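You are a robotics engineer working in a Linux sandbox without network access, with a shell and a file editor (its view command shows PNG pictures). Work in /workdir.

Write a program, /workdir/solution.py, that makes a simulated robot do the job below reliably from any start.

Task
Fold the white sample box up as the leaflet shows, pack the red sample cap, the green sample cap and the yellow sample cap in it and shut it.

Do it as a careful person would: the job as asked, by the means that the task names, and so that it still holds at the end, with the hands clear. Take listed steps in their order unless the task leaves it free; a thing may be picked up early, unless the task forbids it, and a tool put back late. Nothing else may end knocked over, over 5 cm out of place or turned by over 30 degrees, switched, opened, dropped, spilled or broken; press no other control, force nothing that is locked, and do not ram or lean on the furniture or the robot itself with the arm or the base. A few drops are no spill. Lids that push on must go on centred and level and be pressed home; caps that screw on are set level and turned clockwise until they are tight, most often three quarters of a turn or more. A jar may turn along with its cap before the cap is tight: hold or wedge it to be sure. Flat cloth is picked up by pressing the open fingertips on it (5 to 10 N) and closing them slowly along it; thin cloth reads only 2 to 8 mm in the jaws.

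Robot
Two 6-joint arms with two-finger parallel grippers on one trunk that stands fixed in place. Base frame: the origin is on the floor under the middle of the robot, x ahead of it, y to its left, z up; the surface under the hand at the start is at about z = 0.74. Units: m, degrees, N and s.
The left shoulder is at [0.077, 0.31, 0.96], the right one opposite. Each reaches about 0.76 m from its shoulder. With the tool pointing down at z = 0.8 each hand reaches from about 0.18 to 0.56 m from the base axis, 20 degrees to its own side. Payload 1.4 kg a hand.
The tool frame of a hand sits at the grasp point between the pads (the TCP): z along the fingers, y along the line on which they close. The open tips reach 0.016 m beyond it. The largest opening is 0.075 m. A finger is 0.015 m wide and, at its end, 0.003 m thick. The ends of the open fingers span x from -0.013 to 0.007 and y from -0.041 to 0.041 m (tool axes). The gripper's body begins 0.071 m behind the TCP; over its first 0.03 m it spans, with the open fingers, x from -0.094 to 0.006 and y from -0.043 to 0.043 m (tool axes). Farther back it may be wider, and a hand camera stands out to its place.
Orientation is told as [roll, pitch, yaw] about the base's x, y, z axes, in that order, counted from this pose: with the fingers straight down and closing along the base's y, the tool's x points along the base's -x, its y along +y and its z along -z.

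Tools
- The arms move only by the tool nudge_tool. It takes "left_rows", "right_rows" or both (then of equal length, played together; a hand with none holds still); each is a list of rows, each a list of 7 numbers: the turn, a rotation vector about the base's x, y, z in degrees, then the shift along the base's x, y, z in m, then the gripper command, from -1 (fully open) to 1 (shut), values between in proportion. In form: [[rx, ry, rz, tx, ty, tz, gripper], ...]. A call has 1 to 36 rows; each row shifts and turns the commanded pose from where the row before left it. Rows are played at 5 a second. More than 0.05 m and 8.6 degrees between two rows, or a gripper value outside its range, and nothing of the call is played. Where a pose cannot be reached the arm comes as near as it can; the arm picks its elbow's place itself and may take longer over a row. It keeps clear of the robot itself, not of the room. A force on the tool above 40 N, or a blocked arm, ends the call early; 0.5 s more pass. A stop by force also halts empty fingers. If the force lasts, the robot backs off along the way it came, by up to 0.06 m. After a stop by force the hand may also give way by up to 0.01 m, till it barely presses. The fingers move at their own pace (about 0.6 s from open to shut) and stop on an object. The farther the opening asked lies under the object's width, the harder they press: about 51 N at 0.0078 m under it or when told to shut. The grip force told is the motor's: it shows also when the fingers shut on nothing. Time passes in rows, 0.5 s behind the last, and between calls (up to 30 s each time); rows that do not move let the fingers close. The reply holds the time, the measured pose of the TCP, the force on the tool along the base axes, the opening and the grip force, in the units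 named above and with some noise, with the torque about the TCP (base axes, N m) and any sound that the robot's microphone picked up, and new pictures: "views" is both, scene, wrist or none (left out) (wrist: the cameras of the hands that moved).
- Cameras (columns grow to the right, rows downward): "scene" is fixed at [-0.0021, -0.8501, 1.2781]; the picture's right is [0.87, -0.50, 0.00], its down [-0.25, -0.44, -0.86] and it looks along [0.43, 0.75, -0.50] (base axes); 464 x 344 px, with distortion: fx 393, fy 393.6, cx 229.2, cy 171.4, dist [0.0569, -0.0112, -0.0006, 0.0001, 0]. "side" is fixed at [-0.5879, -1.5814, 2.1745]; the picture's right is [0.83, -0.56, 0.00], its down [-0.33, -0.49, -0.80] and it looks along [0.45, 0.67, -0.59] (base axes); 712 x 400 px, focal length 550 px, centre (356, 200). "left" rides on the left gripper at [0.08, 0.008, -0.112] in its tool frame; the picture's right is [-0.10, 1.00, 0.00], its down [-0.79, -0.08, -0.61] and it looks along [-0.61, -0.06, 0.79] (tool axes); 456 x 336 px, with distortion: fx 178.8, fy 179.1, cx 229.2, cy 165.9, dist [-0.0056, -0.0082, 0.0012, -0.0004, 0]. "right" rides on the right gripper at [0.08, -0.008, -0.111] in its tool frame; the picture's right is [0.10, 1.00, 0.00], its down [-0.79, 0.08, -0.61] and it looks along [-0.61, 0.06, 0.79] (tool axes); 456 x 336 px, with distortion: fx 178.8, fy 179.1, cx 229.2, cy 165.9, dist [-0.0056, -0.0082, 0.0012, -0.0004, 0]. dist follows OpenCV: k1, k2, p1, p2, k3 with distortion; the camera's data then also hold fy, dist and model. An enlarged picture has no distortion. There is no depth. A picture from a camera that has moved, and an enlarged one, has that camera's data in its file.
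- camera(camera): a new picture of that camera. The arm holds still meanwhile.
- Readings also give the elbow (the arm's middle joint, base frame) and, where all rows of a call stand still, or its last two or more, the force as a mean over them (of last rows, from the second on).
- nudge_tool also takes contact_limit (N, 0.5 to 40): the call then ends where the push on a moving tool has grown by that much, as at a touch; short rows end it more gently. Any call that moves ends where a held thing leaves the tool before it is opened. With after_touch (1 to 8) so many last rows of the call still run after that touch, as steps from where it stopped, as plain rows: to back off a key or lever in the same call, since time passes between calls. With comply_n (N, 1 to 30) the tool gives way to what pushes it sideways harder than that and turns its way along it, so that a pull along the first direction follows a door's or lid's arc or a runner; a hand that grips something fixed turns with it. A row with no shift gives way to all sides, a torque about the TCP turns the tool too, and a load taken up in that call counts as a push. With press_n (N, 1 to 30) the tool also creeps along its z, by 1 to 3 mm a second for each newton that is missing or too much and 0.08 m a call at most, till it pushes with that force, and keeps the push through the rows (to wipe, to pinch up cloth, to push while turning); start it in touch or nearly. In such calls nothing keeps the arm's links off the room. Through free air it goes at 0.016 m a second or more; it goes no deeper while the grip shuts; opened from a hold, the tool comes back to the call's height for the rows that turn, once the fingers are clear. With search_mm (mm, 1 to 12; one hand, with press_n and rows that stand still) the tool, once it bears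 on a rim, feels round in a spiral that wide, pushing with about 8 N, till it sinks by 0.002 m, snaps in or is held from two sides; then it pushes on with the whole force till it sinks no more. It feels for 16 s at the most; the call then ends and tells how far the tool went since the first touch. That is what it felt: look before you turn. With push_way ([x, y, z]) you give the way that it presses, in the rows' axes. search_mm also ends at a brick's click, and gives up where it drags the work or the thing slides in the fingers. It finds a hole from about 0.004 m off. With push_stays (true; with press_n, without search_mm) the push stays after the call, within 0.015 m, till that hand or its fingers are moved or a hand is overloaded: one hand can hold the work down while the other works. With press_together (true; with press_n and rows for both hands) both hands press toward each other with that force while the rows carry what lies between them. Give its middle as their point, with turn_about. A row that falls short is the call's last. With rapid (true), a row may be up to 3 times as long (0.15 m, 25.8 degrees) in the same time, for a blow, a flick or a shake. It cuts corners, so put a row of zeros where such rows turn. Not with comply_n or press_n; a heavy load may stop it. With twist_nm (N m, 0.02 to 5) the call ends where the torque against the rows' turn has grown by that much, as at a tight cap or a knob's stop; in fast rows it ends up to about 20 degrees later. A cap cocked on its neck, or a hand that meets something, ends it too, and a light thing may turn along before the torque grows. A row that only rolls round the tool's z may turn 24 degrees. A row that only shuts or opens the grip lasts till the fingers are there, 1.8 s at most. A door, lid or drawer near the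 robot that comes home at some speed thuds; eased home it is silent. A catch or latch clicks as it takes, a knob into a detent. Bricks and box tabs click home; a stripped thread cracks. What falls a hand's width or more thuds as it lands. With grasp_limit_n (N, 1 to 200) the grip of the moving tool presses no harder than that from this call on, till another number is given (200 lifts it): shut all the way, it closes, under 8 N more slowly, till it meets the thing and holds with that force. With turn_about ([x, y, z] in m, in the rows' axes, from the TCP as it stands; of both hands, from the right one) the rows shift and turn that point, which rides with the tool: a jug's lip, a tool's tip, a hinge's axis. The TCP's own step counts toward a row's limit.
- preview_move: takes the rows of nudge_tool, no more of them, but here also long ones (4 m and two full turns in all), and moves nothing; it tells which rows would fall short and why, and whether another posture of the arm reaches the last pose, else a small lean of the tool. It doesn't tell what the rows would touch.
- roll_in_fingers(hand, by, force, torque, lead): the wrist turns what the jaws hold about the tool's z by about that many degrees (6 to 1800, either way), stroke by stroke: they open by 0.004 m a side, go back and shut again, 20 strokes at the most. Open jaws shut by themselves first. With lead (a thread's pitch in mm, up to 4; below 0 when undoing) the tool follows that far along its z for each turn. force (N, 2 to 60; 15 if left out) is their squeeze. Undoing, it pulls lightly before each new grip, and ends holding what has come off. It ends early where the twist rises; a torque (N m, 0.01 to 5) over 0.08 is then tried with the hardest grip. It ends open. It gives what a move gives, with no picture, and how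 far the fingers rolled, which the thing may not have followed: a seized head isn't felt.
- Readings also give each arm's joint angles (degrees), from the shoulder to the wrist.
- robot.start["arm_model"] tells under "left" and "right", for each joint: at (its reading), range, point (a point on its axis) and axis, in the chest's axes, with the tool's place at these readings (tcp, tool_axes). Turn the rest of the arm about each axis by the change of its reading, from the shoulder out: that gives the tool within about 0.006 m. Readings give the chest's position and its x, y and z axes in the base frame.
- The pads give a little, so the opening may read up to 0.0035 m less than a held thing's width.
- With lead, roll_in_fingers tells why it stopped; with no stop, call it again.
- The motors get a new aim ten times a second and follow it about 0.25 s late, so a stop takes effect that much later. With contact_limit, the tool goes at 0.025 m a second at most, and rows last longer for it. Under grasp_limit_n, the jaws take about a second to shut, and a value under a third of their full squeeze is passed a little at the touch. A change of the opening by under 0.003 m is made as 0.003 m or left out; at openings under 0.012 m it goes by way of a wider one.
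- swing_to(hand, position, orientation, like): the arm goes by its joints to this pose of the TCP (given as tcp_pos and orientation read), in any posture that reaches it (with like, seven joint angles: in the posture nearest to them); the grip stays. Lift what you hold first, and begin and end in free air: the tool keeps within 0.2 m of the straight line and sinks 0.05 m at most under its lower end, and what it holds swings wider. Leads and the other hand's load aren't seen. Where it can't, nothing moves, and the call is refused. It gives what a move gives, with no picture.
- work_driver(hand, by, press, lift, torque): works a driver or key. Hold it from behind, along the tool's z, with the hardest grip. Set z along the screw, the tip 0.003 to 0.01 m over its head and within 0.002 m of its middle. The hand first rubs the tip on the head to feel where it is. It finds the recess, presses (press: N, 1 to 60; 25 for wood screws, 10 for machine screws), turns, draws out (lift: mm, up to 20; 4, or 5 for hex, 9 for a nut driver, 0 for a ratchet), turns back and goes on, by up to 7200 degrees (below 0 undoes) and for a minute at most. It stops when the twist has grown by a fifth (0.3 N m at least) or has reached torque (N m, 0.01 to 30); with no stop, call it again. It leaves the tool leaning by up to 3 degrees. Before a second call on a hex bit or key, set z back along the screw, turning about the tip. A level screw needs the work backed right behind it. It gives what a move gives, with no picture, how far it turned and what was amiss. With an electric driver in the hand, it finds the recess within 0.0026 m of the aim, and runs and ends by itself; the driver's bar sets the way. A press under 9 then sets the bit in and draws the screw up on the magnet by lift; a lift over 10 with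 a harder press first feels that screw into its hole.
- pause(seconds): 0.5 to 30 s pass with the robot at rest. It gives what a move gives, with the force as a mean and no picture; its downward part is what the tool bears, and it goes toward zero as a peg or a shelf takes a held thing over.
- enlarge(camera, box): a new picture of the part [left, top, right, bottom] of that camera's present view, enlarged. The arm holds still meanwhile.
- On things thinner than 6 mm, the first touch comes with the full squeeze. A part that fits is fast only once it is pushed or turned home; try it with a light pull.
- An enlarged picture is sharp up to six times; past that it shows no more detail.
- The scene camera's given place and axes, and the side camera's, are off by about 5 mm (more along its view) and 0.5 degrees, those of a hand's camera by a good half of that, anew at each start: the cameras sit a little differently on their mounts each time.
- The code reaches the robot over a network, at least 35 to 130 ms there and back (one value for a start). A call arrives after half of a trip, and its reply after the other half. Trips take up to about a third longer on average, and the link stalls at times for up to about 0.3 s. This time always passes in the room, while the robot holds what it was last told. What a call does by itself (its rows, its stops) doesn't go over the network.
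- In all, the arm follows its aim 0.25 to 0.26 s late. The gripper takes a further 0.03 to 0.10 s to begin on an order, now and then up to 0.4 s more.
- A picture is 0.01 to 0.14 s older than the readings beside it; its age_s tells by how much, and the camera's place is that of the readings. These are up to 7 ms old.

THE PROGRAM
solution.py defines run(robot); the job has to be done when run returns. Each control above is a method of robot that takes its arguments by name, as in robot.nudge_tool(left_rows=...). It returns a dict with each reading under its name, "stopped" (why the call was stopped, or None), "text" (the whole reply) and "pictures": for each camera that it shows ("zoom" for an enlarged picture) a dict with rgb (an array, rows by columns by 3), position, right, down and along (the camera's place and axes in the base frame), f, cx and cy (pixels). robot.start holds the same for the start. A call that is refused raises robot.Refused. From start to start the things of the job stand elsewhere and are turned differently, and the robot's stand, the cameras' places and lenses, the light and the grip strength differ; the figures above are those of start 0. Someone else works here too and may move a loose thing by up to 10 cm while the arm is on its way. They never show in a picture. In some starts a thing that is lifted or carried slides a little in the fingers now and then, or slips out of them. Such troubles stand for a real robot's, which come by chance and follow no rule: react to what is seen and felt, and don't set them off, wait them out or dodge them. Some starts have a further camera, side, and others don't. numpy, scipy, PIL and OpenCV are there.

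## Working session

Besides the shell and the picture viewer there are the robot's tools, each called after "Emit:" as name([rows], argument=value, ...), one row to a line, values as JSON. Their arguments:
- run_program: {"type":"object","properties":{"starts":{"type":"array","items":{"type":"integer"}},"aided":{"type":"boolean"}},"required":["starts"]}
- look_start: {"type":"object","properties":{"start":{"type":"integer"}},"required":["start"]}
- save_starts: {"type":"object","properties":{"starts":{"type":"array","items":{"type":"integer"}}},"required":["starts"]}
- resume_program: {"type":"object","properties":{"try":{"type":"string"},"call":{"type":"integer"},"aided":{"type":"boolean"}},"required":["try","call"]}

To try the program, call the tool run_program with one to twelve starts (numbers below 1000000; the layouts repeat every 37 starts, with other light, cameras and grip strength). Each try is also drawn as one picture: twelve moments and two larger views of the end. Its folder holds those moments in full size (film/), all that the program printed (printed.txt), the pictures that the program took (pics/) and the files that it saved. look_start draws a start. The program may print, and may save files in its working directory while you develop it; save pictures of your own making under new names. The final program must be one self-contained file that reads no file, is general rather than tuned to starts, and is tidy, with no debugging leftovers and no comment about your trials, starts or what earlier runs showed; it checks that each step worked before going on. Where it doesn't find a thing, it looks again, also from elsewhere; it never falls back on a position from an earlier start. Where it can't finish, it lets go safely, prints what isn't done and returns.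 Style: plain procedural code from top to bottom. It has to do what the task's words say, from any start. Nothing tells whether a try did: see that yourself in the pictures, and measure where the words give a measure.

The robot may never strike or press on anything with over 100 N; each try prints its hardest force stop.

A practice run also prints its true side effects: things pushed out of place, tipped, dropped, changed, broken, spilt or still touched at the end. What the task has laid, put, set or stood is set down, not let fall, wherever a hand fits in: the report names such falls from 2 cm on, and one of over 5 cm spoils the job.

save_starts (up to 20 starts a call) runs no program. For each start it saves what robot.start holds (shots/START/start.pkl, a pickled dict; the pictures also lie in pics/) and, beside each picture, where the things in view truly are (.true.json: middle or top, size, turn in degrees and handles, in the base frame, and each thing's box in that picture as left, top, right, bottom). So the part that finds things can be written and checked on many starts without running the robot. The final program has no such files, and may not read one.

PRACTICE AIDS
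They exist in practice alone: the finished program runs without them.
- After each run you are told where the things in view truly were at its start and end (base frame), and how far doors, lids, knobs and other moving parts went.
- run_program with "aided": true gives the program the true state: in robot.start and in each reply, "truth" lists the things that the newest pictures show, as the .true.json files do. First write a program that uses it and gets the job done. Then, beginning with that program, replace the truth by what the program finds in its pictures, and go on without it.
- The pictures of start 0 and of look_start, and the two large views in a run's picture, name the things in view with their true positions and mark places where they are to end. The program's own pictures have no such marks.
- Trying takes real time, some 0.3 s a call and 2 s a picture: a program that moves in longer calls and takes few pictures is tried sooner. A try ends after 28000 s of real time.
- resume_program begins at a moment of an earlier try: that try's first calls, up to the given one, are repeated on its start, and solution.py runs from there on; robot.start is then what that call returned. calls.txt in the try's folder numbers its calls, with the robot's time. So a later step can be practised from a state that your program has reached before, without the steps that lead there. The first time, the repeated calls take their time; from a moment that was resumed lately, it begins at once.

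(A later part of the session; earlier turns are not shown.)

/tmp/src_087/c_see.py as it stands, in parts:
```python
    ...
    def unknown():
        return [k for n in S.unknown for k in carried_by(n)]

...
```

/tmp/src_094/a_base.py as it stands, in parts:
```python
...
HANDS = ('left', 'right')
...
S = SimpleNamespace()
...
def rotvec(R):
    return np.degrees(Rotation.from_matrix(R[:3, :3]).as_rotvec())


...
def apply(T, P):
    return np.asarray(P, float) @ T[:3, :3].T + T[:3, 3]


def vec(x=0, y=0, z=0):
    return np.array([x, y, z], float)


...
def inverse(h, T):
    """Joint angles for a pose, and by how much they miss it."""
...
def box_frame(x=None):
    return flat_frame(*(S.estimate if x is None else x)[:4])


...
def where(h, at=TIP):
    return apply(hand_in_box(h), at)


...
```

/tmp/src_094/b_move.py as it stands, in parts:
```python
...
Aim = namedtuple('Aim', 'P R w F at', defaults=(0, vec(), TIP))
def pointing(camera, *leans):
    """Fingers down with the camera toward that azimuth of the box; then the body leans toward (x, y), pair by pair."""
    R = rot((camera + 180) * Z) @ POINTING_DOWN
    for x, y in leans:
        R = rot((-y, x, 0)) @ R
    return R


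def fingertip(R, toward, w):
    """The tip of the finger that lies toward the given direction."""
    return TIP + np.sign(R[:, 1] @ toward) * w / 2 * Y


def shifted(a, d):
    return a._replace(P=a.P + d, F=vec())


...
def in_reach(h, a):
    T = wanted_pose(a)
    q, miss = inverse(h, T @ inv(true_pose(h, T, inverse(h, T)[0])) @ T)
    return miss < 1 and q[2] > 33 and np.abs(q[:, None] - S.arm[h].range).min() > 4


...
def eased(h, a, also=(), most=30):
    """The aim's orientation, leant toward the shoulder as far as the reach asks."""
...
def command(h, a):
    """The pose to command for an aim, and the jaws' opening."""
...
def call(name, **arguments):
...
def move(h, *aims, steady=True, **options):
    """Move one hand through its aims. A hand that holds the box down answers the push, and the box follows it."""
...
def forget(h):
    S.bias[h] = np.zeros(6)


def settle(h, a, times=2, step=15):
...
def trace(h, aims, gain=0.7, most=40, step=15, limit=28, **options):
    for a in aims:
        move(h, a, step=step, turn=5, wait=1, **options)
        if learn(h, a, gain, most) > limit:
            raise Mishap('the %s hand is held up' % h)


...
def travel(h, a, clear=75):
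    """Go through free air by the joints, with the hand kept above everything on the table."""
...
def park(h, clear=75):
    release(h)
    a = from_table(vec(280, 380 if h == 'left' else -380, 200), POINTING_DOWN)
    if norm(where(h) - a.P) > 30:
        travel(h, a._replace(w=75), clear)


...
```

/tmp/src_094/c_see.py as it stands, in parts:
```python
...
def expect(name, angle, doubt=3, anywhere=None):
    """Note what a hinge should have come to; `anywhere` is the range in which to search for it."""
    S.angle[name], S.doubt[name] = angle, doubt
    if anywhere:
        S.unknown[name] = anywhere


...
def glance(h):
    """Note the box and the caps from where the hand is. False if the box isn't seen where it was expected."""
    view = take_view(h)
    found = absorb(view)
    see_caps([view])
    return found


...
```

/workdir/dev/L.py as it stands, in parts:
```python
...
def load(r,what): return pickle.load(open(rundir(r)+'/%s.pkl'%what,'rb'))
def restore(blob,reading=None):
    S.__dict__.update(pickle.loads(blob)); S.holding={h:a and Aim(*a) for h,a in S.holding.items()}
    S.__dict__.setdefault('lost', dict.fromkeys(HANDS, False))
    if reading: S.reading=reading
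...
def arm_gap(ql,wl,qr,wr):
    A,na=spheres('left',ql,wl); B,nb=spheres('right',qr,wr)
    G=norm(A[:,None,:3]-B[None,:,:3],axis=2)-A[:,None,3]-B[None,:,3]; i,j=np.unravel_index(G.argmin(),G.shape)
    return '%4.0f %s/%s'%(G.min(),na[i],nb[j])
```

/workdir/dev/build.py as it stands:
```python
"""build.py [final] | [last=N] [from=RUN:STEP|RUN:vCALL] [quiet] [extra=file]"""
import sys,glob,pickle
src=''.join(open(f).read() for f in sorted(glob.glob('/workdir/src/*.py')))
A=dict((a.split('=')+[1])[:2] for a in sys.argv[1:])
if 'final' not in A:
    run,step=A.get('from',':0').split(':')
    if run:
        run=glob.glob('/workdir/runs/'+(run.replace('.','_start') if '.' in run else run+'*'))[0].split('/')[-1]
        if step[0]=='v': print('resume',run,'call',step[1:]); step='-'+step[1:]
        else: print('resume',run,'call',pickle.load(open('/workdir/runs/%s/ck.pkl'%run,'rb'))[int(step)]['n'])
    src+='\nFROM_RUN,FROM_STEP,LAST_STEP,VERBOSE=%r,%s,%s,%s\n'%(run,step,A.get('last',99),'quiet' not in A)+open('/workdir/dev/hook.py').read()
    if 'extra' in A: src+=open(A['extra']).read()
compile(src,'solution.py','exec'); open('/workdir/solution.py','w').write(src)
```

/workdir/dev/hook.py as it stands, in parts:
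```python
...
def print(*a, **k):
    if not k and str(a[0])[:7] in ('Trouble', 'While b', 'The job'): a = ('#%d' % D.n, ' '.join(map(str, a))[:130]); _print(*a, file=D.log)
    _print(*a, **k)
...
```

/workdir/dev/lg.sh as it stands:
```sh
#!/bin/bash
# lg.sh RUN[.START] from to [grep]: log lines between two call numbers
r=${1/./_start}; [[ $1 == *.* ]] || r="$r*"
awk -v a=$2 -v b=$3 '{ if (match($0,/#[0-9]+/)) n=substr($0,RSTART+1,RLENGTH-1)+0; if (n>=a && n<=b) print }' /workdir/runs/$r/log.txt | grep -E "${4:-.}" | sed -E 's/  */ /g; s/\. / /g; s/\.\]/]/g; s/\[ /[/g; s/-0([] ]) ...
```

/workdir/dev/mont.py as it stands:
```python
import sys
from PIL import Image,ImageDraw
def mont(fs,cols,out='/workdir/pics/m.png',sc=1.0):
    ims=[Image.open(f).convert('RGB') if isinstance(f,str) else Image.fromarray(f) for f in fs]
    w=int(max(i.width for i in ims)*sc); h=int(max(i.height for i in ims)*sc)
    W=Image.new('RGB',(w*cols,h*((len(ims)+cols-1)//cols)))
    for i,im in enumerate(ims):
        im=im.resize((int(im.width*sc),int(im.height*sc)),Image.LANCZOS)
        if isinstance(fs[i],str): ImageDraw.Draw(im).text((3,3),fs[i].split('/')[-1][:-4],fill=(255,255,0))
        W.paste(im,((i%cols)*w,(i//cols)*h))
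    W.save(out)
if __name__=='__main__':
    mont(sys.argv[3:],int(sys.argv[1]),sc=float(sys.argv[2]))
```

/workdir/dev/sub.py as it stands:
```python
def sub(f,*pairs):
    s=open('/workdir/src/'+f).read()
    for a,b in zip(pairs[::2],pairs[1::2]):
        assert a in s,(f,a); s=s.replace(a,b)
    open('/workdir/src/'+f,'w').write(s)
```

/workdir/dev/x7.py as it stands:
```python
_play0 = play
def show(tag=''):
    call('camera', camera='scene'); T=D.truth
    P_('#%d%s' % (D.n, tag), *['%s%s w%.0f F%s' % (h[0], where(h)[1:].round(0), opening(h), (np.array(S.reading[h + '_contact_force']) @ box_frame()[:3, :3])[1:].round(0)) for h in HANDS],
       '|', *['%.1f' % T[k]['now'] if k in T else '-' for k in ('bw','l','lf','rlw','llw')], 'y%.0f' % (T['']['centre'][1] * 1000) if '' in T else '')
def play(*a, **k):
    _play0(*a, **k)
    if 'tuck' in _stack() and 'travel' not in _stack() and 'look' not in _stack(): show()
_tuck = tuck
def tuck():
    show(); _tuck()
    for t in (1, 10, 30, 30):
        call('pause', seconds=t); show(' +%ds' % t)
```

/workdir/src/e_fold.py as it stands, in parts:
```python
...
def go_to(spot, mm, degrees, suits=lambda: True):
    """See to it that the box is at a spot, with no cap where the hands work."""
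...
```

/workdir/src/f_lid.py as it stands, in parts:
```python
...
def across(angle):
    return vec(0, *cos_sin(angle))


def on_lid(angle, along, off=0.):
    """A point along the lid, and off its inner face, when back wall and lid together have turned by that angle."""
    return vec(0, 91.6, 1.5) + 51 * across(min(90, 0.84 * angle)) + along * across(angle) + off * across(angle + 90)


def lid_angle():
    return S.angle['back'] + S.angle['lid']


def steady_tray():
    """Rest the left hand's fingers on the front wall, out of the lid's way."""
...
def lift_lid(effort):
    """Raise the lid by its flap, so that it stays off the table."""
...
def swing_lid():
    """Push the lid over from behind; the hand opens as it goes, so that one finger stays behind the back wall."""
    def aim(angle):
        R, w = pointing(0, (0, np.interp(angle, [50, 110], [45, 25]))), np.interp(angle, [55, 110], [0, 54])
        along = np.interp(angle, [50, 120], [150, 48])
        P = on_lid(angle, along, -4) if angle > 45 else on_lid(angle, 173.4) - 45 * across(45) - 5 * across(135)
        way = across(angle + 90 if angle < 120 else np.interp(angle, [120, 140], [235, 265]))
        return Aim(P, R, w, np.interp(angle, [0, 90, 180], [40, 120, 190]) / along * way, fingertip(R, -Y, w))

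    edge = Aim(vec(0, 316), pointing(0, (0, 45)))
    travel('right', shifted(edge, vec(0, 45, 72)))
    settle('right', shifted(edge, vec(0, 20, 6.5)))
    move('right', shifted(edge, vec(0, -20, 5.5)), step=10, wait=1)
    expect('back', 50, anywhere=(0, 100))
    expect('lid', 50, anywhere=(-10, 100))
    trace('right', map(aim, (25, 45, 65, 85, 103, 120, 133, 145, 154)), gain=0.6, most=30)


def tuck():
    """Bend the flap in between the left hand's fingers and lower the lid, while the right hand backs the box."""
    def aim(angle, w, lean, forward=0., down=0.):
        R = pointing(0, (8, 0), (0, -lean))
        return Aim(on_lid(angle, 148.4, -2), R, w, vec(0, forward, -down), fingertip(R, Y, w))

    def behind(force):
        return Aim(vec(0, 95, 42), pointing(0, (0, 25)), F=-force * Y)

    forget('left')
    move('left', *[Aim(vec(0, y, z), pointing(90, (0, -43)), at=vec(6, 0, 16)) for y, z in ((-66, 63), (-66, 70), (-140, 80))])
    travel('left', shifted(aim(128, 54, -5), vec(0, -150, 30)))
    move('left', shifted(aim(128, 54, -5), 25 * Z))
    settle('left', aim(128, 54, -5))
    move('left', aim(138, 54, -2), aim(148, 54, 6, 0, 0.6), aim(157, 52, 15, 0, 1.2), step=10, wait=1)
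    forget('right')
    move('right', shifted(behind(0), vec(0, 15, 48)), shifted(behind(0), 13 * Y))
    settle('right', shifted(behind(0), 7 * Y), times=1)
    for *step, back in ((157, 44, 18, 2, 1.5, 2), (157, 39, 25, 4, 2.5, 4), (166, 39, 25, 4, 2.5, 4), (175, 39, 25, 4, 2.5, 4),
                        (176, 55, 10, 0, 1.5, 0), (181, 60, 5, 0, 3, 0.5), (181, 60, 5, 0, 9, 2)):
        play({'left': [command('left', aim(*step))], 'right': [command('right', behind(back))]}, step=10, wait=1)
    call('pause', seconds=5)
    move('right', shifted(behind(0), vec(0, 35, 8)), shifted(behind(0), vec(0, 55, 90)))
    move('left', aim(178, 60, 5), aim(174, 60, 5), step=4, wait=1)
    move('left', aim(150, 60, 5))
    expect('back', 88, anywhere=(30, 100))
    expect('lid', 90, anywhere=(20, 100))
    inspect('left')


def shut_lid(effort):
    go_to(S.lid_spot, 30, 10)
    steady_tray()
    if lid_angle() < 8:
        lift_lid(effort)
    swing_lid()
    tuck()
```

View /workdir/pics/m.png

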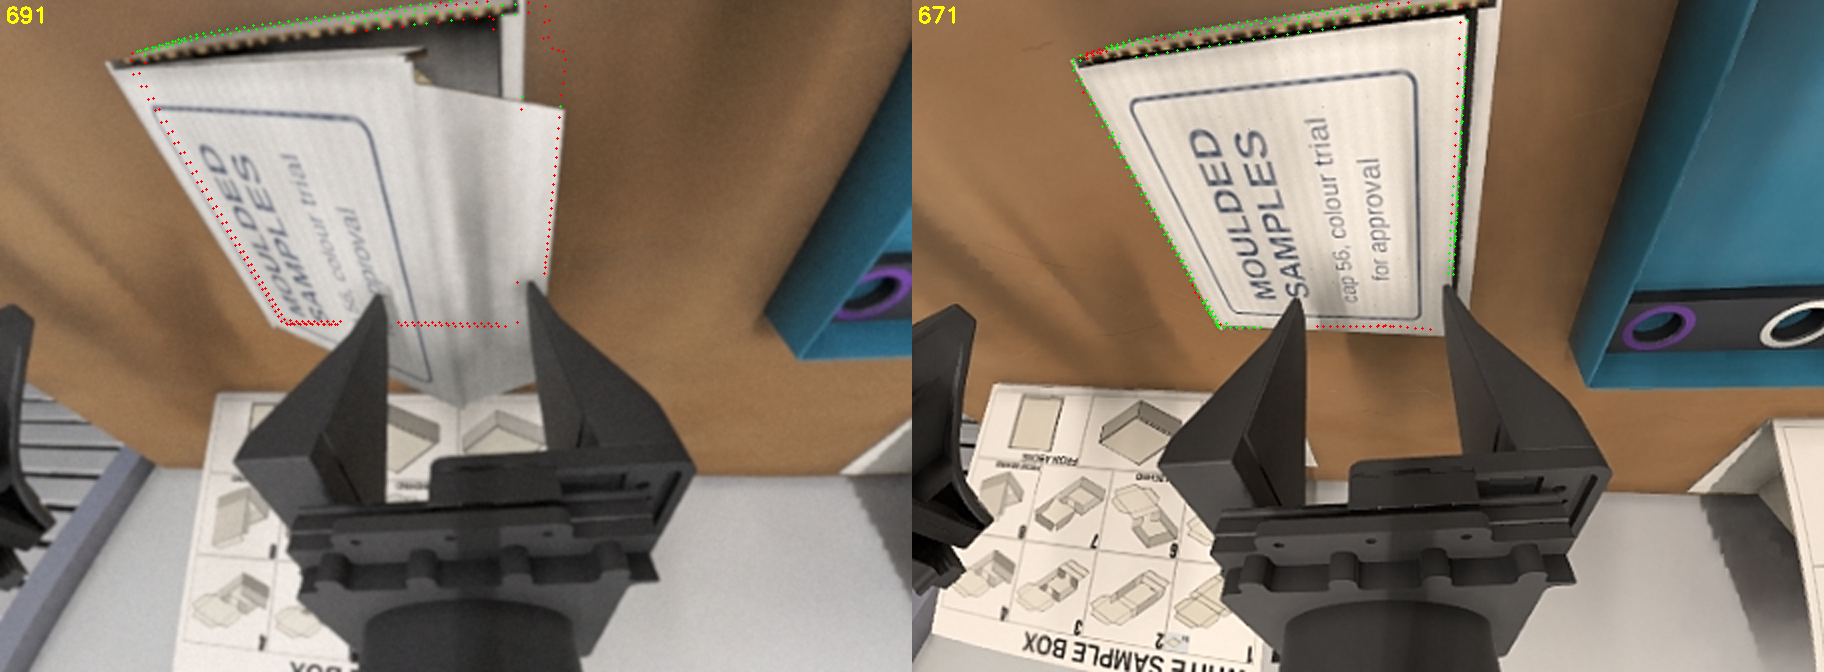

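```bash
cd /workdir; python3 - <<'E'
s=open('/workdir/src/f_lid.py').read()
a=s.index('def tuck():')
s=s[:a]+'''def tuck():
    """Lay a finger flat against the flap to bend it in, and lower the lid with the other; the right hand backs the box."""
    def aim(angle, along, tilt, forward=0., down=0.):
        R = pointing(0, (8, 0), (0, min(180 - angle - tilt, 8)))
        return Aim(on_lid(angle, along, -2), R, 75, forward * across(angle + 180) - down * Z, fingertip(R, Y, 75))

    def behind(force):
        return Aim(vec(0, 96.5, 38), pointing(0, (0, 8)), F=-force * Y)

    forget('left')
    move('left', *[Aim(vec(0, y, z), pointing(90, (0, -43)), at=vec(6, 0, 16)) for y, z in ((-66, 63), (-66, 70), (-140, 80))])
    travel('left', shifted(aim(128, 140, 20), vec(0, -170, 40)))
    move('left', shifted(aim(128, 140, 20), 35 * Z))
    settle('left', aim(128, 140, 20))
    move('left', aim(138, 138, 20), aim(148, 135, 20, 0, 0.5), aim(157, 132, 20, 0, 1), step=10, wait=1)
    forget('right')
    move('right', shifted(behind(0), vec(0, 15, 52)), shifted(behind(0), 15 * Y))
    settle('right', shifted(behind(0), 9 * Y), times=1)
    for *step, back in ((157, 128, 20, 0.5, 1, 1.5), (157, 110, 20, 3, 1, 3.5), (157, 95, 20, 7.5, 1.5, 7.5),
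                        (163, 95, 20, 7.5, 1.5, 7.5), (170, 95, 20, 7.5, 2, 7.5), (172, 100, 20, 2, 2, 2.5),
                        (174, 115, 5, 0, 2, 1), (178, 120, -8, 0, 3, 1), (182, 120, -8, 0, 9, 2)):
        play({'left': [command('left', aim(*step))], 'right': [command('right', behind(back))]}, step=10, wait=1)
    call('pause', seconds=5)
    move('right', shifted(behind(0), vec(0, 35, 8)), shifted(behind(0), vec(0, 70, 20)))
    park('right')
    move('left', aim(178, 120, -8), aim(174, 120, -8), step=4, wait=1)
    move('left', aim(160, 130, 12), shifted(aim(160, 130, 12), vec(0, -110, 50)))
    for name, angle, doubt in (('back', 88, 2), ('lid', 89, 4), ('flap', 90, 0)):
        S.unknown.pop(name, None)
        expect(name, angle, doubt)
    for P in (vec(30, -90, 150), vec(70, -90, 110), vec(-20, -90, 170)):
        travel('left', Aim(P, eased('left', Aim(P, pointing(0))), 75))
        glance('left')


def shut_lid(effort):
    go_to(S.lid_spot, 30, 10)
    steady_tray()
    if lid_angle() < 8:
        lift_lid(effort)
    swing_lid()
    tuck()
'''
open('/workdir/src/f_lid.py','w').write(s)
E
sed -i 's/for t in (1, 10, 30, 30)/for t in (1,)/; s/and .look. not in _stack()/and "look" not in _stack() and "park" not in _stack()/' dev/x7.py; python3 dev/build.py from=093.13:21 extra=dev/x7.py
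```

```text
resume 093_start13 call 617
```

Emit:
resume_program(try="093_start13", call=617, aided=true)

```text
start 13: the program ran to its end; ended at 1144 s after 79 calls; force stops 0; side effects: none; picture: runs/096_start13/film.png
truly, at the start (base frame, m): white sample box middle [0.402, -0.093, 0.741], turned 143.0 degrees; red sample cap middle [0.258, 0.242, 0.753], turned -114.0 degrees; white sample box inside top [0.401, -0.095, 0.743], turned 143.0 degrees; green sample cap middle [0.485, 0.19, 0.753], turned 106.0 degrees; yellow sample cap middle [0.389, 0.146, 0.753], turned -97.0 degrees; white sample box back wall middle [0.332, -0.187, 0.741], turned to -0.0 degrees (shut 90.0, open 0.0); white sample box right back ear middle [0.243, -0.12, 0.741], turned to 0.0 degrees (shut 90.0, open 0.0); white sample box right side middle [0.312, -0.026, 0.741], turned to 0.0 degrees (shut 90.0, open 0.0); purple paste jar middle [0.235, 0.345, 0.759], turned -90.0 degrees; white sample box right front ear middle [0.383, 0.068, 0.741], turned to -0.0 degrees (shut 90.0, open 0.0); white sample box lid middle [0.265, -0.277, 0.741], turned to 0.0 degrees (shut 90.0, open 0.0); white sample box right lid wing middle [0.181, -0.219, 0.741], turned to 0.0 degrees (shut 90.0, open 0.0); white sample box left back ear middle [0.422, -0.254, 0.741], turned to 0.0 degrees (shut 90.0, open 0.0); white sample box left side middle [0.492, -0.161, 0.741], turned to 0.0 degrees (shut 90.0, open 0.0); white sample box front wall middle [0.473, 0.0, 0.741], turned to -0.0 degrees (shut 90.0, open 0.0); white sample box left lid wing middle [0.345, -0.341, 0.741], turned to 0.0 degrees (shut 90.0, open 0.0)
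truly, at the end (base frame, m): white sample box middle [0.401, 0.067, 0.741], turned 176.0 degrees; red sample cap middle [0.398, 0.014, 0.756], turned -110.0 degrees; white sample box inside top [0.401, 0.066, 0.743], turned 176.0 degrees; green sample cap middle [0.441, 0.083, 0.756], turned 127.0 degrees; yellow sample cap middle [0.364, 0.086, 0.756], turned -98.0 degrees; white sample box wall top middle [0.407, 0.156, 0.793], turned to 82.5 degrees (shut 90.0, open 0.0); white sample box right side middle [0.315, 0.074, 0.767], turned to 90.8 degrees (shut 90.0, open 0.0); white sample box right lid wing middle [0.313, -0.035, 0.871], turned to 95.6 degrees (shut 90.0, open 0.0); white sample box inner wall middle [0.407, 0.152, 0.768], turned to 96.6 degrees (shut 90.0, open 0.0); white sample box front wall middle [0.407, 0.159, 0.767], turned to 89.5 degrees (shut 90.0, open 0.0); white sample box lid flap middle [0.393, -0.046, 0.965], turned to 55.4 degrees (shut 90.0, open 0.0); purple paste jar middle [0.235, 0.345, 0.759], turned -90.0 degrees; white sample box lid middle [0.392, -0.06, 0.867], turned to 39.4 degrees (shut 90.0, open 0.0); white sample box right back ear middle [0.337, -0.015, 0.767], turned to 93.2 degrees (shut 90.0, open 0.0); white sample box left lid wing middle [0.473, -0.046, 0.871], turned to 95.8 degrees (shut 90.0, open 0.0); white sample box left side middle [0.487, 0.061, 0.767], turned to 90.2 degrees (shut 90.0, open 0.0)
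truly, parts that move: white sample box back wall turns from 90 (shut) to 0 (open) degrees: -0 at the start, -0 to 90.6 on the way, 48.9 at the end; white sample box right back ear turns from 90 (shut) to 0 (open) degrees: 0 at the start, 0 to 93.3 on the way, 93.2 at the end; white sample box right side turns from 90 (shut) to 0 (open) degrees: 0 at the start, 0 to 90.8 on the way, 90.8 at the end; white sample box right front ear turns from 90 (shut) to 0 (open) degrees: -0 at the start, -0 to 90 on the way, 89.6 at the end; white sample box lid turns from 90 (shut) to 0 (open) degrees: 0 at the start, -1 to 70.2 on the way, 39.4 at the end; white sample box right lid wing turns from 90 (shut) to 0 (open) degrees: 0 at the start, 0 to 95.7 on the way, 95.6 at the end; white sample box left back ear turns from 90 (shut) to 0 (open) degrees: 0 at the start, 0 to 91.8 on the way, 89.3 at the end; white sample box left side turns from 90 (shut) to 0 (open) degrees: 0 at the start, 0 to 90.2 on the way, 90.2 at the end
#652 l[-64.  54.] w0 F[ 0. 10.] r[81. 59.] w54 F[2. 1.] | 90.6 59.6 55.1 95.6 95.9 y26
#654 l[-143.   77.] w0 F[-0. -1.] r[74. 61.] w54 F[2. 3.] | 90.5 55.6 55.1 95.6 95.9 y35
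#657 l[-30. 207.] w75 F[-1. -1.] r[72. 62.] w54 F[2. 2.] | 90.5 54.0 55.1 95.6 95.9 y37
#659 l[-30. 167.] w75 F[0. 0.] r[72. 62.] w54 F[1. 2.] | 90.5 53.9 55.1 95.6 95.9 y37
#661 l[-30. 170.] w75 F[0. 0.] r[72. 62.] w54 F[1. 0.] | 90.5 53.9 55.1 95.6 95.9 y37
#663 l[-68. 106.] w75 F[-0. -0.] r[72. 62.] w54 F[0. 0.] | 90.5 65.8 56.5 95.6 95.9 y37
#665 l[-68. 106.] w75 F[-0.  0.] r[112.  40.] w0 F[1. 0.] | 90.5 65.8 56.5 95.6 95.9 y37
#667 l[-68. 106.] w75 F[0. 1.] r[106.  39.] w0 F[0. 0.] | 90.5 65.8 56.5 95.6 95.9 y37
#669 l[-65. 107.] w75 F[-1.  0.] r[90. 41.] w0 F[0. 0.] | 90.2 65.7 58.1 95.6 95.9 y37
#671 l[-46. 100.] w75 F[-2.  1.] r[84. 41.] w0 F[1. 0.] | 89.8 65.7 88.4 95.6 95.9 y32
#674 Trouble before the lid is shut: stopped in row 1 (left hand): the arm was blocked (hand on something outside); the commanded pose 
21@617 the lid is shut x1: box 384,66,175 (401,67,176) rs=92 ls=91 rfe=94 rbe=94 lfe=93 lbe=89 fw=87 wt=80(82) iw=98 bw=46 l=45(39) lf=57 rlw=95 llw=96
#692 The job is not finished: could not see to it that the lid is shut
calls 696 clock 1144.3
```

```bash
cd /workdir; cat dev/r3.py dev/L.py; python3 dev/r3.py 096.13 669 671 673 674 2>&1 | cut -c1-250; W=200 dev/lg.sh 096.13 668 676; grep -n -i "blocked" -r runs/096_start13/calls.txt | cut -c1-300
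```

```text
exec(open('/workdir/dev/L.py').read())
run=sys.argv[1]; R={r[0]:r for r in load(run,'rows')}; V=load(run,'views'); v=[v for v in V if v['n']<=int(sys.argv[2])][-1]; restore(v['S'],v['reading'])
print(S.arm['left'].range.T, S.estimate[4:28].round(1))
for n in map(int,sys.argv[2:]):
    _,name,st,kw,r,est,ang,sent=R[n]; T=sent['left'][0]; Q=[inverse('left',T)]
    for row in kw.get('left_rows',[]):
        T=frame(rot(row[:3])@T[:3,:3],T[:3,3]+1000*np.array(row[3:6])); Q.append(inverse('left',T))
    print(n,'elbow',np.round([q[2] for q,m in Q]).astype(int),'cmd',Q[-1][0].round(1),'meas',np.array(r['left_joint angles'])[JOINTS], 'clock',r['clock'])
"""offline access to the program and to a run's records"""
import sys,glob,pickle,types,os
os.chdir('/workdir')
exec(''.join(open(f).read() for f in sorted(glob.glob('/workdir/src/*.py'))))
np.set_printoptions(suppress=True,linewidth=220)
def rundir(r): return sorted(glob.glob("/workdir/runs/%s"%(r.replace(".","_start") if "." in r else r+"*")))[0]
def load(r,what): return pickle.load(open(rundir(r)+'/%s.pkl'%what,'rb'))
def restore(blob,reading=None):
    S.__dict__.update(pickle.loads(blob)); S.holding={h:a and Aim(*a) for h,a in S.holding.items()}
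    S.__dict__.setdefault('lost', dict.fromkeys(HANDS, False))
    if reading: S.reading=reading
def _chain(a,b,r,n): return [(*(np.array(a,float)+(np.array(b,float)-a)*t),r) for t in np.linspace(0,1,n)]
_BODY=np.array([(x,y,-75,13) for x in(-84,-58,-32,-6) for y in(-31,0,31)]+_chain((-44,0,-112),(-44,0,-175),29,4)+_chain((0,0,-150),(60,0,-131),9,4)+[(90,0,-121,19)],float)
_FINGER=np.array([(0,1.6,13,3),(0,2,4,4),(-10,2,4,4),(1,3,-9,5),(-22,3,-9,5),(1,6,-24,6),(-18,6,-24,6),(-36,6,-24,6),(-4,13,-50,11),(-30,13,-50,11),(-52,13,-48,11),(-72,13,-56,10),(-88,13,-60,8)],float)
def spheres(h,q,w):
    T,pts,axs=forward(h,q)
    F=_FINGER+[0,w/2,0,0]; H=np.vstack([F,F*[1,-1,1,1],_BODY]); H=np.c_[apply(T,H[:,:3]),H[:,3]]
    out=(pts[4]-pts[5])@axs[4]; o=axs[4]*np.sign(out); c=pts[4]-o*abs(out)
    wrist=[(*(c+o*40),36),(*(c+o*66),36),(*c,30),(*pts[3],36),(*((pts[3]+c+o*70)/2),28)]
    A=np.vstack([H,wrist,_chain(pts[2],pts[3],33,8)[:-1],_chain(pts[1],pts[2],36,8)])
    return A,['finger']*26+['rail']*12+['motor']*4+['cam']*5+['wrist']*5+['fore']*7+['upper']*8
def arm_gap(ql,wl,qr,wr):
    A,na=spheres('left',ql,wl); B,nb=spheres('right',qr,wr)
    G=norm(A[:,None,:3]-B[None,:,:3],axis=2)-A[:,None,3]-B[None,:,3]; i,j=np.unravel_index(G.argmin(),G.shape)
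    return '%4.0f %s/%s'%(G.min(),na[i],nb[j])
[[-148.  -88.    2.  -88.    2. -118.]
 [ 173.  118.  175.   88.  178.  118.]] [ 0.9 -0.4  1.4  1.4  0.9 -1.1 -0.2  0.3 -0.2 -0.3 -0.2 -0.1 -1.6  0.9  0.7 -0.  -0.9 -0.1  0.5  0.  -0.6 -0.   0.  -0. ]
Traceback (most recent call last):
  File "/workdir/dev/r3.py", line 8, in <module>
    print(n,'elbow',np.round([q[2] for q,m in Q]).astype(int),'cmd',Q[-1][0].round(1),'meas',np.array(r['left_joint angles'])[JOINTS], 'clock',r['clock'])
                                                                                                      ~^^^^^^^^^^^^^^^^^^^^^
KeyError: 'left_joint angles'
 #668 shut_lid/tuck/tuck l [0 -65 107] w75 F[1 -1 0] r [-1 90 41] w0 F[0 0 0]
#669 l[-65 107] w75 F[-1 0] r[90 41] w0 F[0 0] | 90.2 65.7 58.1 95.6 95.9 y37
 #670 shut_lid/tuck/tuck l [-1 -46 100] w75 F[-1 -2 1] r [-3 84 41] w0 F[0 1 0]
#671 l[-46 100] w75 F[-2 1] r[84 41] w0 F[1 0] | 89.8 65.7 88.4 95.6 95.9 y32
#672 REACH shut_lid/tuck/tuck left  row 1 (row 1: the arm would meet the other arm; short by 0.009 m and 1.0 degrees)
 #672 shut_lid/tuck/tuck l [-1 -45 100] w75 F[0 -4 1] r [-3 84 42] w0 F[-1 3 0]
#673 REACH shut_lid/tuck/tuck left  row 1 (row 1: the arm would meet the other arm; short by 0.017 m and 2.0 degrees)
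#673 REACH shut_lid/tuck/tuck right row 1 (row 1: the arm would meet the other arm; short by 0.008 m and 2.0 degrees)
 #673 shut_lid/tuck/tuck l [-1 -45 100] w75 F[2 -3 0] r [-3 84 42] w0 F[-1 2 0]
#674 STOP shut_lid/tuck/tuck stopped in row 1 (left hand): the arm was blocked (hand on something outside); the command
#674 REACH shut_lid/tuck/tuck left  row 1 (row 1: the arm would meet the other arm; short by 0.019 m and 2.0 degrees)
#674 REACH shut_lid/tuck/tuck right row 1 (row 1: the arm would meet the other arm; short by 0.01 m and 2.0 degrees)
 #674 shut_lid/tuck/tuck l [-1 -48 100] w75 F[0 0 1] r [-2 88 41] w0 F[1 1 0]
#674 Trouble before the lid is shut: stopped in row 1 (left hand): the arm was blocked (hand on something outside); the commanded pose 
 #675 recover/back_off l [-1 -48 100] w75 F[1 -1 1]
 #676 recover/back_off l [-1 -48 100] w75 F[0 0 1]
```

```bash
cd /workdir; cat > dev/g1.py <<'E'
exec(open('/workdir/dev/L.py').read())
R={r[0]:r for r in load('096.13','rows')}; V=load('096.13','views'); v=[v for v in V if v['n']<=660][-1]; restore(v['S'],v['reading'])
for n in (668,670,672,673):
    s=R[n][7]; print(n,arm_gap(inverse('left',s['left'][0])[0],75,inverse('right',s['right'][0])[0],0))
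S.bias={h:np.zeros(6) for h in HANDS}
def aim(angle, along, tilt, forward=0., down=0.,w=75):
    R = pointing(0, (8, 0), (0, min(180 - angle - tilt, 8)))
    return Aim(on_lid(angle, along, -2), R, w, forward * across(angle + 180) - down * Z, fingertip(R, Y, w))
for F in (4,5.5,7):
  for lean in (8,25,35,45):
    b=Aim(vec(0, 96.5, 44), pointing(0, (0, lean)), F=-F * Y); qr=inverse('right',command('right',b)[0])[0]
    print(F,lean,in_reach('right',b),[arm_gap(inverse('left',command('left',aim(a,95,20,F,1.5))[0])[0],75,qr,0) for a in (157,170)])
b=aim(157,95,20,5.5,1.5); T=inv(box_frame())@command('left',b)[0]; print(apply(T,b.at)-b.P,rotvec(T[:3,:3]@b.R.T))
b=Aim(vec(0, 96.5, 44), pointing(0, (0, 35)), F=-5.5 * Y); T=inv(box_frame())@command('right',b)[0]; print(apply(T,b.at)-b.P,rotvec(T[:3,:3]@b.R.T))
E
python3 dev/g1.py
```

```text
668   65 wrist/wrist
670   46 wrist/wrist
672   16 finger/rail
673    9 finger/rail
4 8 True ['  -9 finger/rail', '  14 finger/rail']
4 25 True ['  23 finger/rail', '  45 finger/finger']
4 35 True ['  42 finger/rail', '  50 finger/finger']
4 45 True ['  53 finger/finger', '  55 finger/finger']
5.5 8 True [' -16 finger/rail', '   3 finger/rail']
5.5 25 True ['  12 finger/rail', '  32 finger/finger']
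5.5 35 True ['  32 finger/rail', '  38 finger/finger']
5.5 45 True ['  41 finger/finger', '  44 finger/finger']
7 8 True [' -22 wrist/wrist', '  -6 finger/rail']
7 25 True ['   1 finger/rail', '  18 finger/finger']
7 35 True ['  22 finger/rail', '  26 finger/finger']
7 45 True ['  30 finger/finger', '  33 finger/finger']
[-15.30851066  31.09273418  -4.73277578] [6.76273992 1.03814766 1.47346853]
[-13.34226602 -31.33995334  11.19908596] [-5.11697816  5.63939677  2.0953893 ]
```

```bash
cd /workdir; python3 - <<'E'
exec(open('/workdir/dev/sub.py').read())
sub('f_lid.py',"Aim(vec(0, 96.5, 38), pointing(0, (0, 8)), F=-force * Y)","Aim(vec(0, 95.5, 44), pointing(0, (0, 40)), F=-force * Y)",
"""    forget('left')
    move('left', *[Aim(vec(0, y, z), pointing(90, (0, -43)), at=vec(6, 0, 16)) for y, z in ((-66, 63), (-66, 70), (-140, 80))])
    travel('left', shifted(aim(128, 140, 20), vec(0, -170, 40)))
""","""    forget('left')
    before = where('right')
    move('left', *[Aim(vec(0, y, z), pointing(90, (0, -43)), at=vec(6, 0, 16)) for y, z in ((-66, 63), (-66, 70), (-140, 80))])
    travel('left', shifted(aim(128, 140, 20), vec(0, -170, 40)))
    S.estimate[:2] += box_frame()[:2, :2] @ (where('right') - before)[:2]
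""",
"""    move('right', shifted(behind(0), vec(0, 15, 52)), shifted(behind(0), 15 * Y))
    settle('right', shifted(behind(0), 9 * Y), times=1)
    for *step, back in ((157, 128, 20, 0.5, 1, 1.5), (157, 110, 20, 3, 1, 3.5), (157, 95, 20, 7.5, 1.5, 7.5),
                        (163, 95, 20, 7.5, 1.5, 7.5), (170, 95, 20, 7.5, 2, 7.5), (172, 100, 20, 2, 2, 2.5),
""","""    move('right', shifted(behind(0), vec(0, 18, 46)), shifted(behind(0), 15 * Y))
    settle('right', shifted(behind(0), 9 * Y), times=1)
    for *step, back in ((157, 128, 20, 0.5, 1, 1.5), (157, 110, 20, 3, 1, 3.5), (157, 95, 20, 6, 1.5, 6),
                        (163, 95, 20, 6, 1.5, 6), (170, 95, 20, 6, 2, 6), (172, 100, 20, 2, 2, 2.5),
""",
"""    trace('right', map(aim, (25, 45, 65, 85, 103, 120, 133, 145, 154)), gain=0.6, most=30)
""","""    trace('right', map(aim, (25, 45, 65, 85, 103, 120, 133, 145, 154)), gain=0.6, most=30)
    forget('right')
    move('right', aim(154)._replace(P=where('right', aim(154).at), F=-4 * Z), wait=1)
""")
E
python3 dev/build.py from=093.13:21 extra=dev/x7.py
```

```text
resume 093_start13 call 617
```

Emit:
resume_program(try="093_start13", call=617, aided=true)

```text
start 13: the program ran to its end; ended at 1154 s after 92 calls; force stops 0; side effects: none; picture: runs/097_start13/film.png
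truly, at the start (base frame, m): white sample box middle [0.402, -0.093, 0.741], turned 143.0 degrees; red sample cap middle [0.258, 0.242, 0.753], turned -114.0 degrees; white sample box inside top [0.401, -0.095, 0.743], turned 143.0 degrees; green sample cap middle [0.485, 0.19, 0.753], turned 106.0 degrees; yellow sample cap middle [0.389, 0.146, 0.753], turned -97.0 degrees; white sample box back wall middle [0.332, -0.187, 0.741], turned to -0.0 degrees (shut 90.0, open 0.0); white sample box right back ear middle [0.243, -0.12, 0.741], turned to 0.0 degrees (shut 90.0, open 0.0); white sample box right side middle [0.312, -0.026, 0.741], turned to 0.0 degrees (shut 90.0, open 0.0); purple paste jar middle [0.235, 0.345, 0.759], turned -90.0 degrees; white sample box right front ear middle [0.383, 0.068, 0.741], turned to -0.0 degrees (shut 90.0, open 0.0); white sample box lid middle [0.265, -0.277, 0.741], turned to 0.0 degrees (shut 90.0, open 0.0); white sample box right lid wing middle [0.181, -0.219, 0.741], turned to 0.0 degrees (shut 90.0, open 0.0); white sample box left back ear middle [0.422, -0.254, 0.741], turned to 0.0 degrees (shut 90.0, open 0.0); white sample box left side middle [0.492, -0.161, 0.741], turned to 0.0 degrees (shut 90.0, open 0.0); white sample box front wall middle [0.473, 0.0, 0.741], turned to -0.0 degrees (shut 90.0, open 0.0); white sample box left lid wing middle [0.345, -0.341, 0.741], turned to 0.0 degrees (shut 90.0, open 0.0)
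truly, at the end (base frame, m): white sample box middle [0.414, 0.04, 0.741], turned 177.0 degrees; white sample box inside top [0.414, 0.038, 0.743], turned 177.0 degrees; yellow sample cap middle [0.378, 0.062, 0.756], turned -98.0 degrees; white sample box wall top middle [0.419, 0.128, 0.793], turned to 82.6 degrees (shut 90.0, open 0.0); white sample box inner wall middle [0.418, 0.124, 0.768], turned to 96.5 degrees (shut 90.0, open 0.0); white sample box front wall middle [0.419, 0.131, 0.767], turned to 89.5 degrees (shut 90.0, open 0.0); white sample box lid flap middle [0.418, 0.12, 0.765], turned to 85.2 degrees (shut 90.0, open 0.0); white sample box lid middle [0.413, 0.033, 0.789], turned to 94.5 degrees (shut 90.0, open 0.0); white sample box left lid wing middle [0.494, 0.031, 0.769], turned to 95.8 degrees (shut 90.0, open 0.0); white sample box left side middle [0.5, 0.035, 0.767], turned to 90.1 degrees (shut 90.0, open 0.0); white sample box right lid wing middle [0.334, 0.04, 0.769], turned to 95.6 degrees (shut 90.0, open 0.0); white sample box right side middle [0.328, 0.044, 0.767], turned to 90.8 degrees (shut 90.0, open 0.0); white sample box back wall middle [0.409, -0.053, 0.767], turned to 87.7 degrees (shut 90.0, open 0.0); purple paste jar middle [0.235, 0.345, 0.759], turned -90.0 degrees; teal box middle [0.42, 0.43, 0.767], turned -90.0 degrees; box leaflet middle [0.754, -0.056, 0.873], turned -92.0 degrees
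truly, parts that move: white sample box back wall turns from 90 (shut) to 0 (open) degrees: -0 at the start, -0 to 90.6 on the way, 87.7 at the end; white sample box right back ear turns from 90 (shut) to 0 (open) degrees: 0 at the start, 0 to 93.3 on the way, 89.5 at the end; white sample box right side turns from 90 (shut) to 0 (open) degrees: 0 at the start, 0 to 90.8 on the way, 90.8 at the end; white sample box right front ear turns from 90 (shut) to 0 (open) degrees: -0 at the start, -0 to 90 on the way, 89.6 at the end; white sample box lid turns from 90 (shut) to 0 (open) degrees: 0 at the start, -1.1 to 94.5 on the way, 94.5 at the end; white sample box right lid wing turns from 90 (shut) to 0 (open) degrees: 0 at the start, 0 to 95.7 on the way, 95.6 at the end; white sample box left back ear turns from 90 (shut) to 0 (open) degrees: 0 at the start, 0 to 91.7 on the way, 89.5 at the end; white sample box left side turns from 90 (shut) to 0 (open) degrees: 0 at the start, 0 to 90.2 on the way, 90.1 at the end
#653 l[-64.  54.] w0 F[-0. 10.] r[82. 56.] w54 F[1. 3.] | 90.5 63.5 54.5 95.6 95.9 y26
#655 l[-145.   78.] w0 F[-1.  0.] r[82. 56.] w54 F[-1.  4.] | 90.5 63.5 54.4 95.6 95.9 y26
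#658 l[-31. 206.] w75 F[-1. -1.] r[82. 56.] w54 F[-1.  2.] | 90.4 63.9 54.4 95.6 95.9 y26
#660 l[-30. 168.] w75 F[1. 0.] r[82. 56.] w54 F[-0.  3.] | 90.4 63.9 54.4 95.6 95.9 y26
#662 l[-30. 170.] w75 F[1. 1.] r[82. 56.] w54 F[0. 2.] | 90.4 64.0 54.4 95.6 95.9 y26
#664 l[-67. 106.] w75 F[-0.  0.] r[85. 53.] w54 F[-0.  4.] | 90.5 68.1 54.4 95.6 95.9 y26
#666 l[-67. 106.] w75 F[1. 0.] r[112.  47.] w0 F[1. 0.] | 86.5 71.7 54.4 95.6 95.9 y26
#668 l[-68. 106.] w75 F[-1.  1.] r[106.  46.] w0 F[1. 0.] | 86.6 71.6 54.4 95.6 95.9 y26
#670 l[-63. 106.] w75 F[0. 1.] r[91. 46.] w0 F[-0.  1.] | 88.7 68.4 54.4 95.6 95.9 y26
#672 l[-46.  98.] w75 F[-2. -0.] r[89. 47.] w0 F[ 2. -0.] | 89.0 68.2 80.4 95.6 95.9 y27
#674 l[-34.  93.] w75 F[-6.  3.] r[88. 48.] w0 F[ 5. -1.] | 88.6 69.2 108.2 95.6 95.9 y28
#676 l[-37.  80.] w75 F[-7.  2.] r[88. 48.] w0 F[5. 0.] | 88.1 75.6 108.4 95.6 95.9 y28
#678 l[-39.  64.] w75 F[-5.  4.] r[88. 48.] w0 F[ 5. -0.] | 87.9 82.6 108.4 95.6 95.9 y28
#680 l[-42.  59.] w75 F[-1.  1.] r[89. 46.] w0 F[ 1. -0.] | 88.2 84.5 106.6 95.6 95.9 y28
#682 l[-58.  68.] w75 F[0. 0.] r[91. 45.] w0 F[-1.  0.] | 87.8 84.7 92.3 95.6 95.9 y37
#684 l[-64.  60.] w75 F[-0.  0.] r[91. 45.] w0 F[-1.  1.] | 87.8 92.2 87.5 95.6 95.9 y40
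#686 l[-64.  53.] w75 F[ 1. 10.] r[87. 46.] w0 F[-1.  0.] | 87.7 94.5 85.2 95.6 95.9 y40
#689 l[-64.  53.] w75 F[1. 9.] r[163.  58.] w0 F[-0.  0.] | 87.7 94.5 85.2 95.6 95.8 y40
#692 l[-65.  69.] w75 F[-0. -1.] r[407. 202.] w75 F[-1.  0.] | 87.7 94.5 85.2 95.6 95.8 y40
#694 l[-178.  152.] w75 F[-1. -0.] r[407. 202.] w75 F[-0. -1.] | - 94.5 85.2 95.6 95.8 y40
#705 +1s l[-88. 172.] w75 F[-1.  0.] r[422. 203.] w75 F[-0. -0.] | 87.7 94.5 85.2 95.6 95.8 y40
21@617 the lid is shut x1: box 399,37,176 (414,40,177) rs=93 ls=91 rfe=95 rbe=94 lfe=94 lbe=89 fw=86(90) wt=80(83) iw=98 bw=90 l=90(94) lf=90(85) rlw=95 llw=96
The box is folded, packed and shut.
calls 709 clock 1153.8
```

```bash
cd /workdir; grep SEE runs/097_start13/log.txt | tail -3 | sed -E 's/ (rs|ls|rfe|rbe|lfe|lbe)=[-0-9?()]+//g' | cut -c1-250; n=$(grep SEE runs/097_start13/log.txt | tail -3 | sed -E 's/#([0-9]+).*/\1/' | tr '\n' ' '); python3 dev/ov.py 097.13 $n
```

```text
#697 SEE l shut_lid/tuck/tuck/glance ok 343/0.84 box 399,37,176 (414,40,177) fw=87(90) wt=80 iw=98 bw=90 l=90(94) lf=90(85) rlw=95 llw=96
#700 SEE l shut_lid/tuck/tuck/glance ok 300/0.89 box 399,36,176 (414,40,177) fw=86(90) wt=80(83) iw=98 bw=90 l=90(94) lf=90(85) rlw=95 llw=96
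#703 SEE l shut_lid/tuck/tuck/glance ok 325/0.89 box 399,37,176 (414,40,177) fw=86(90) wt=80(83) iw=98 bw=90 l=90(94) lf=90(85) rlw=95 llw=96
697 True []
700 True []
703 True []
```

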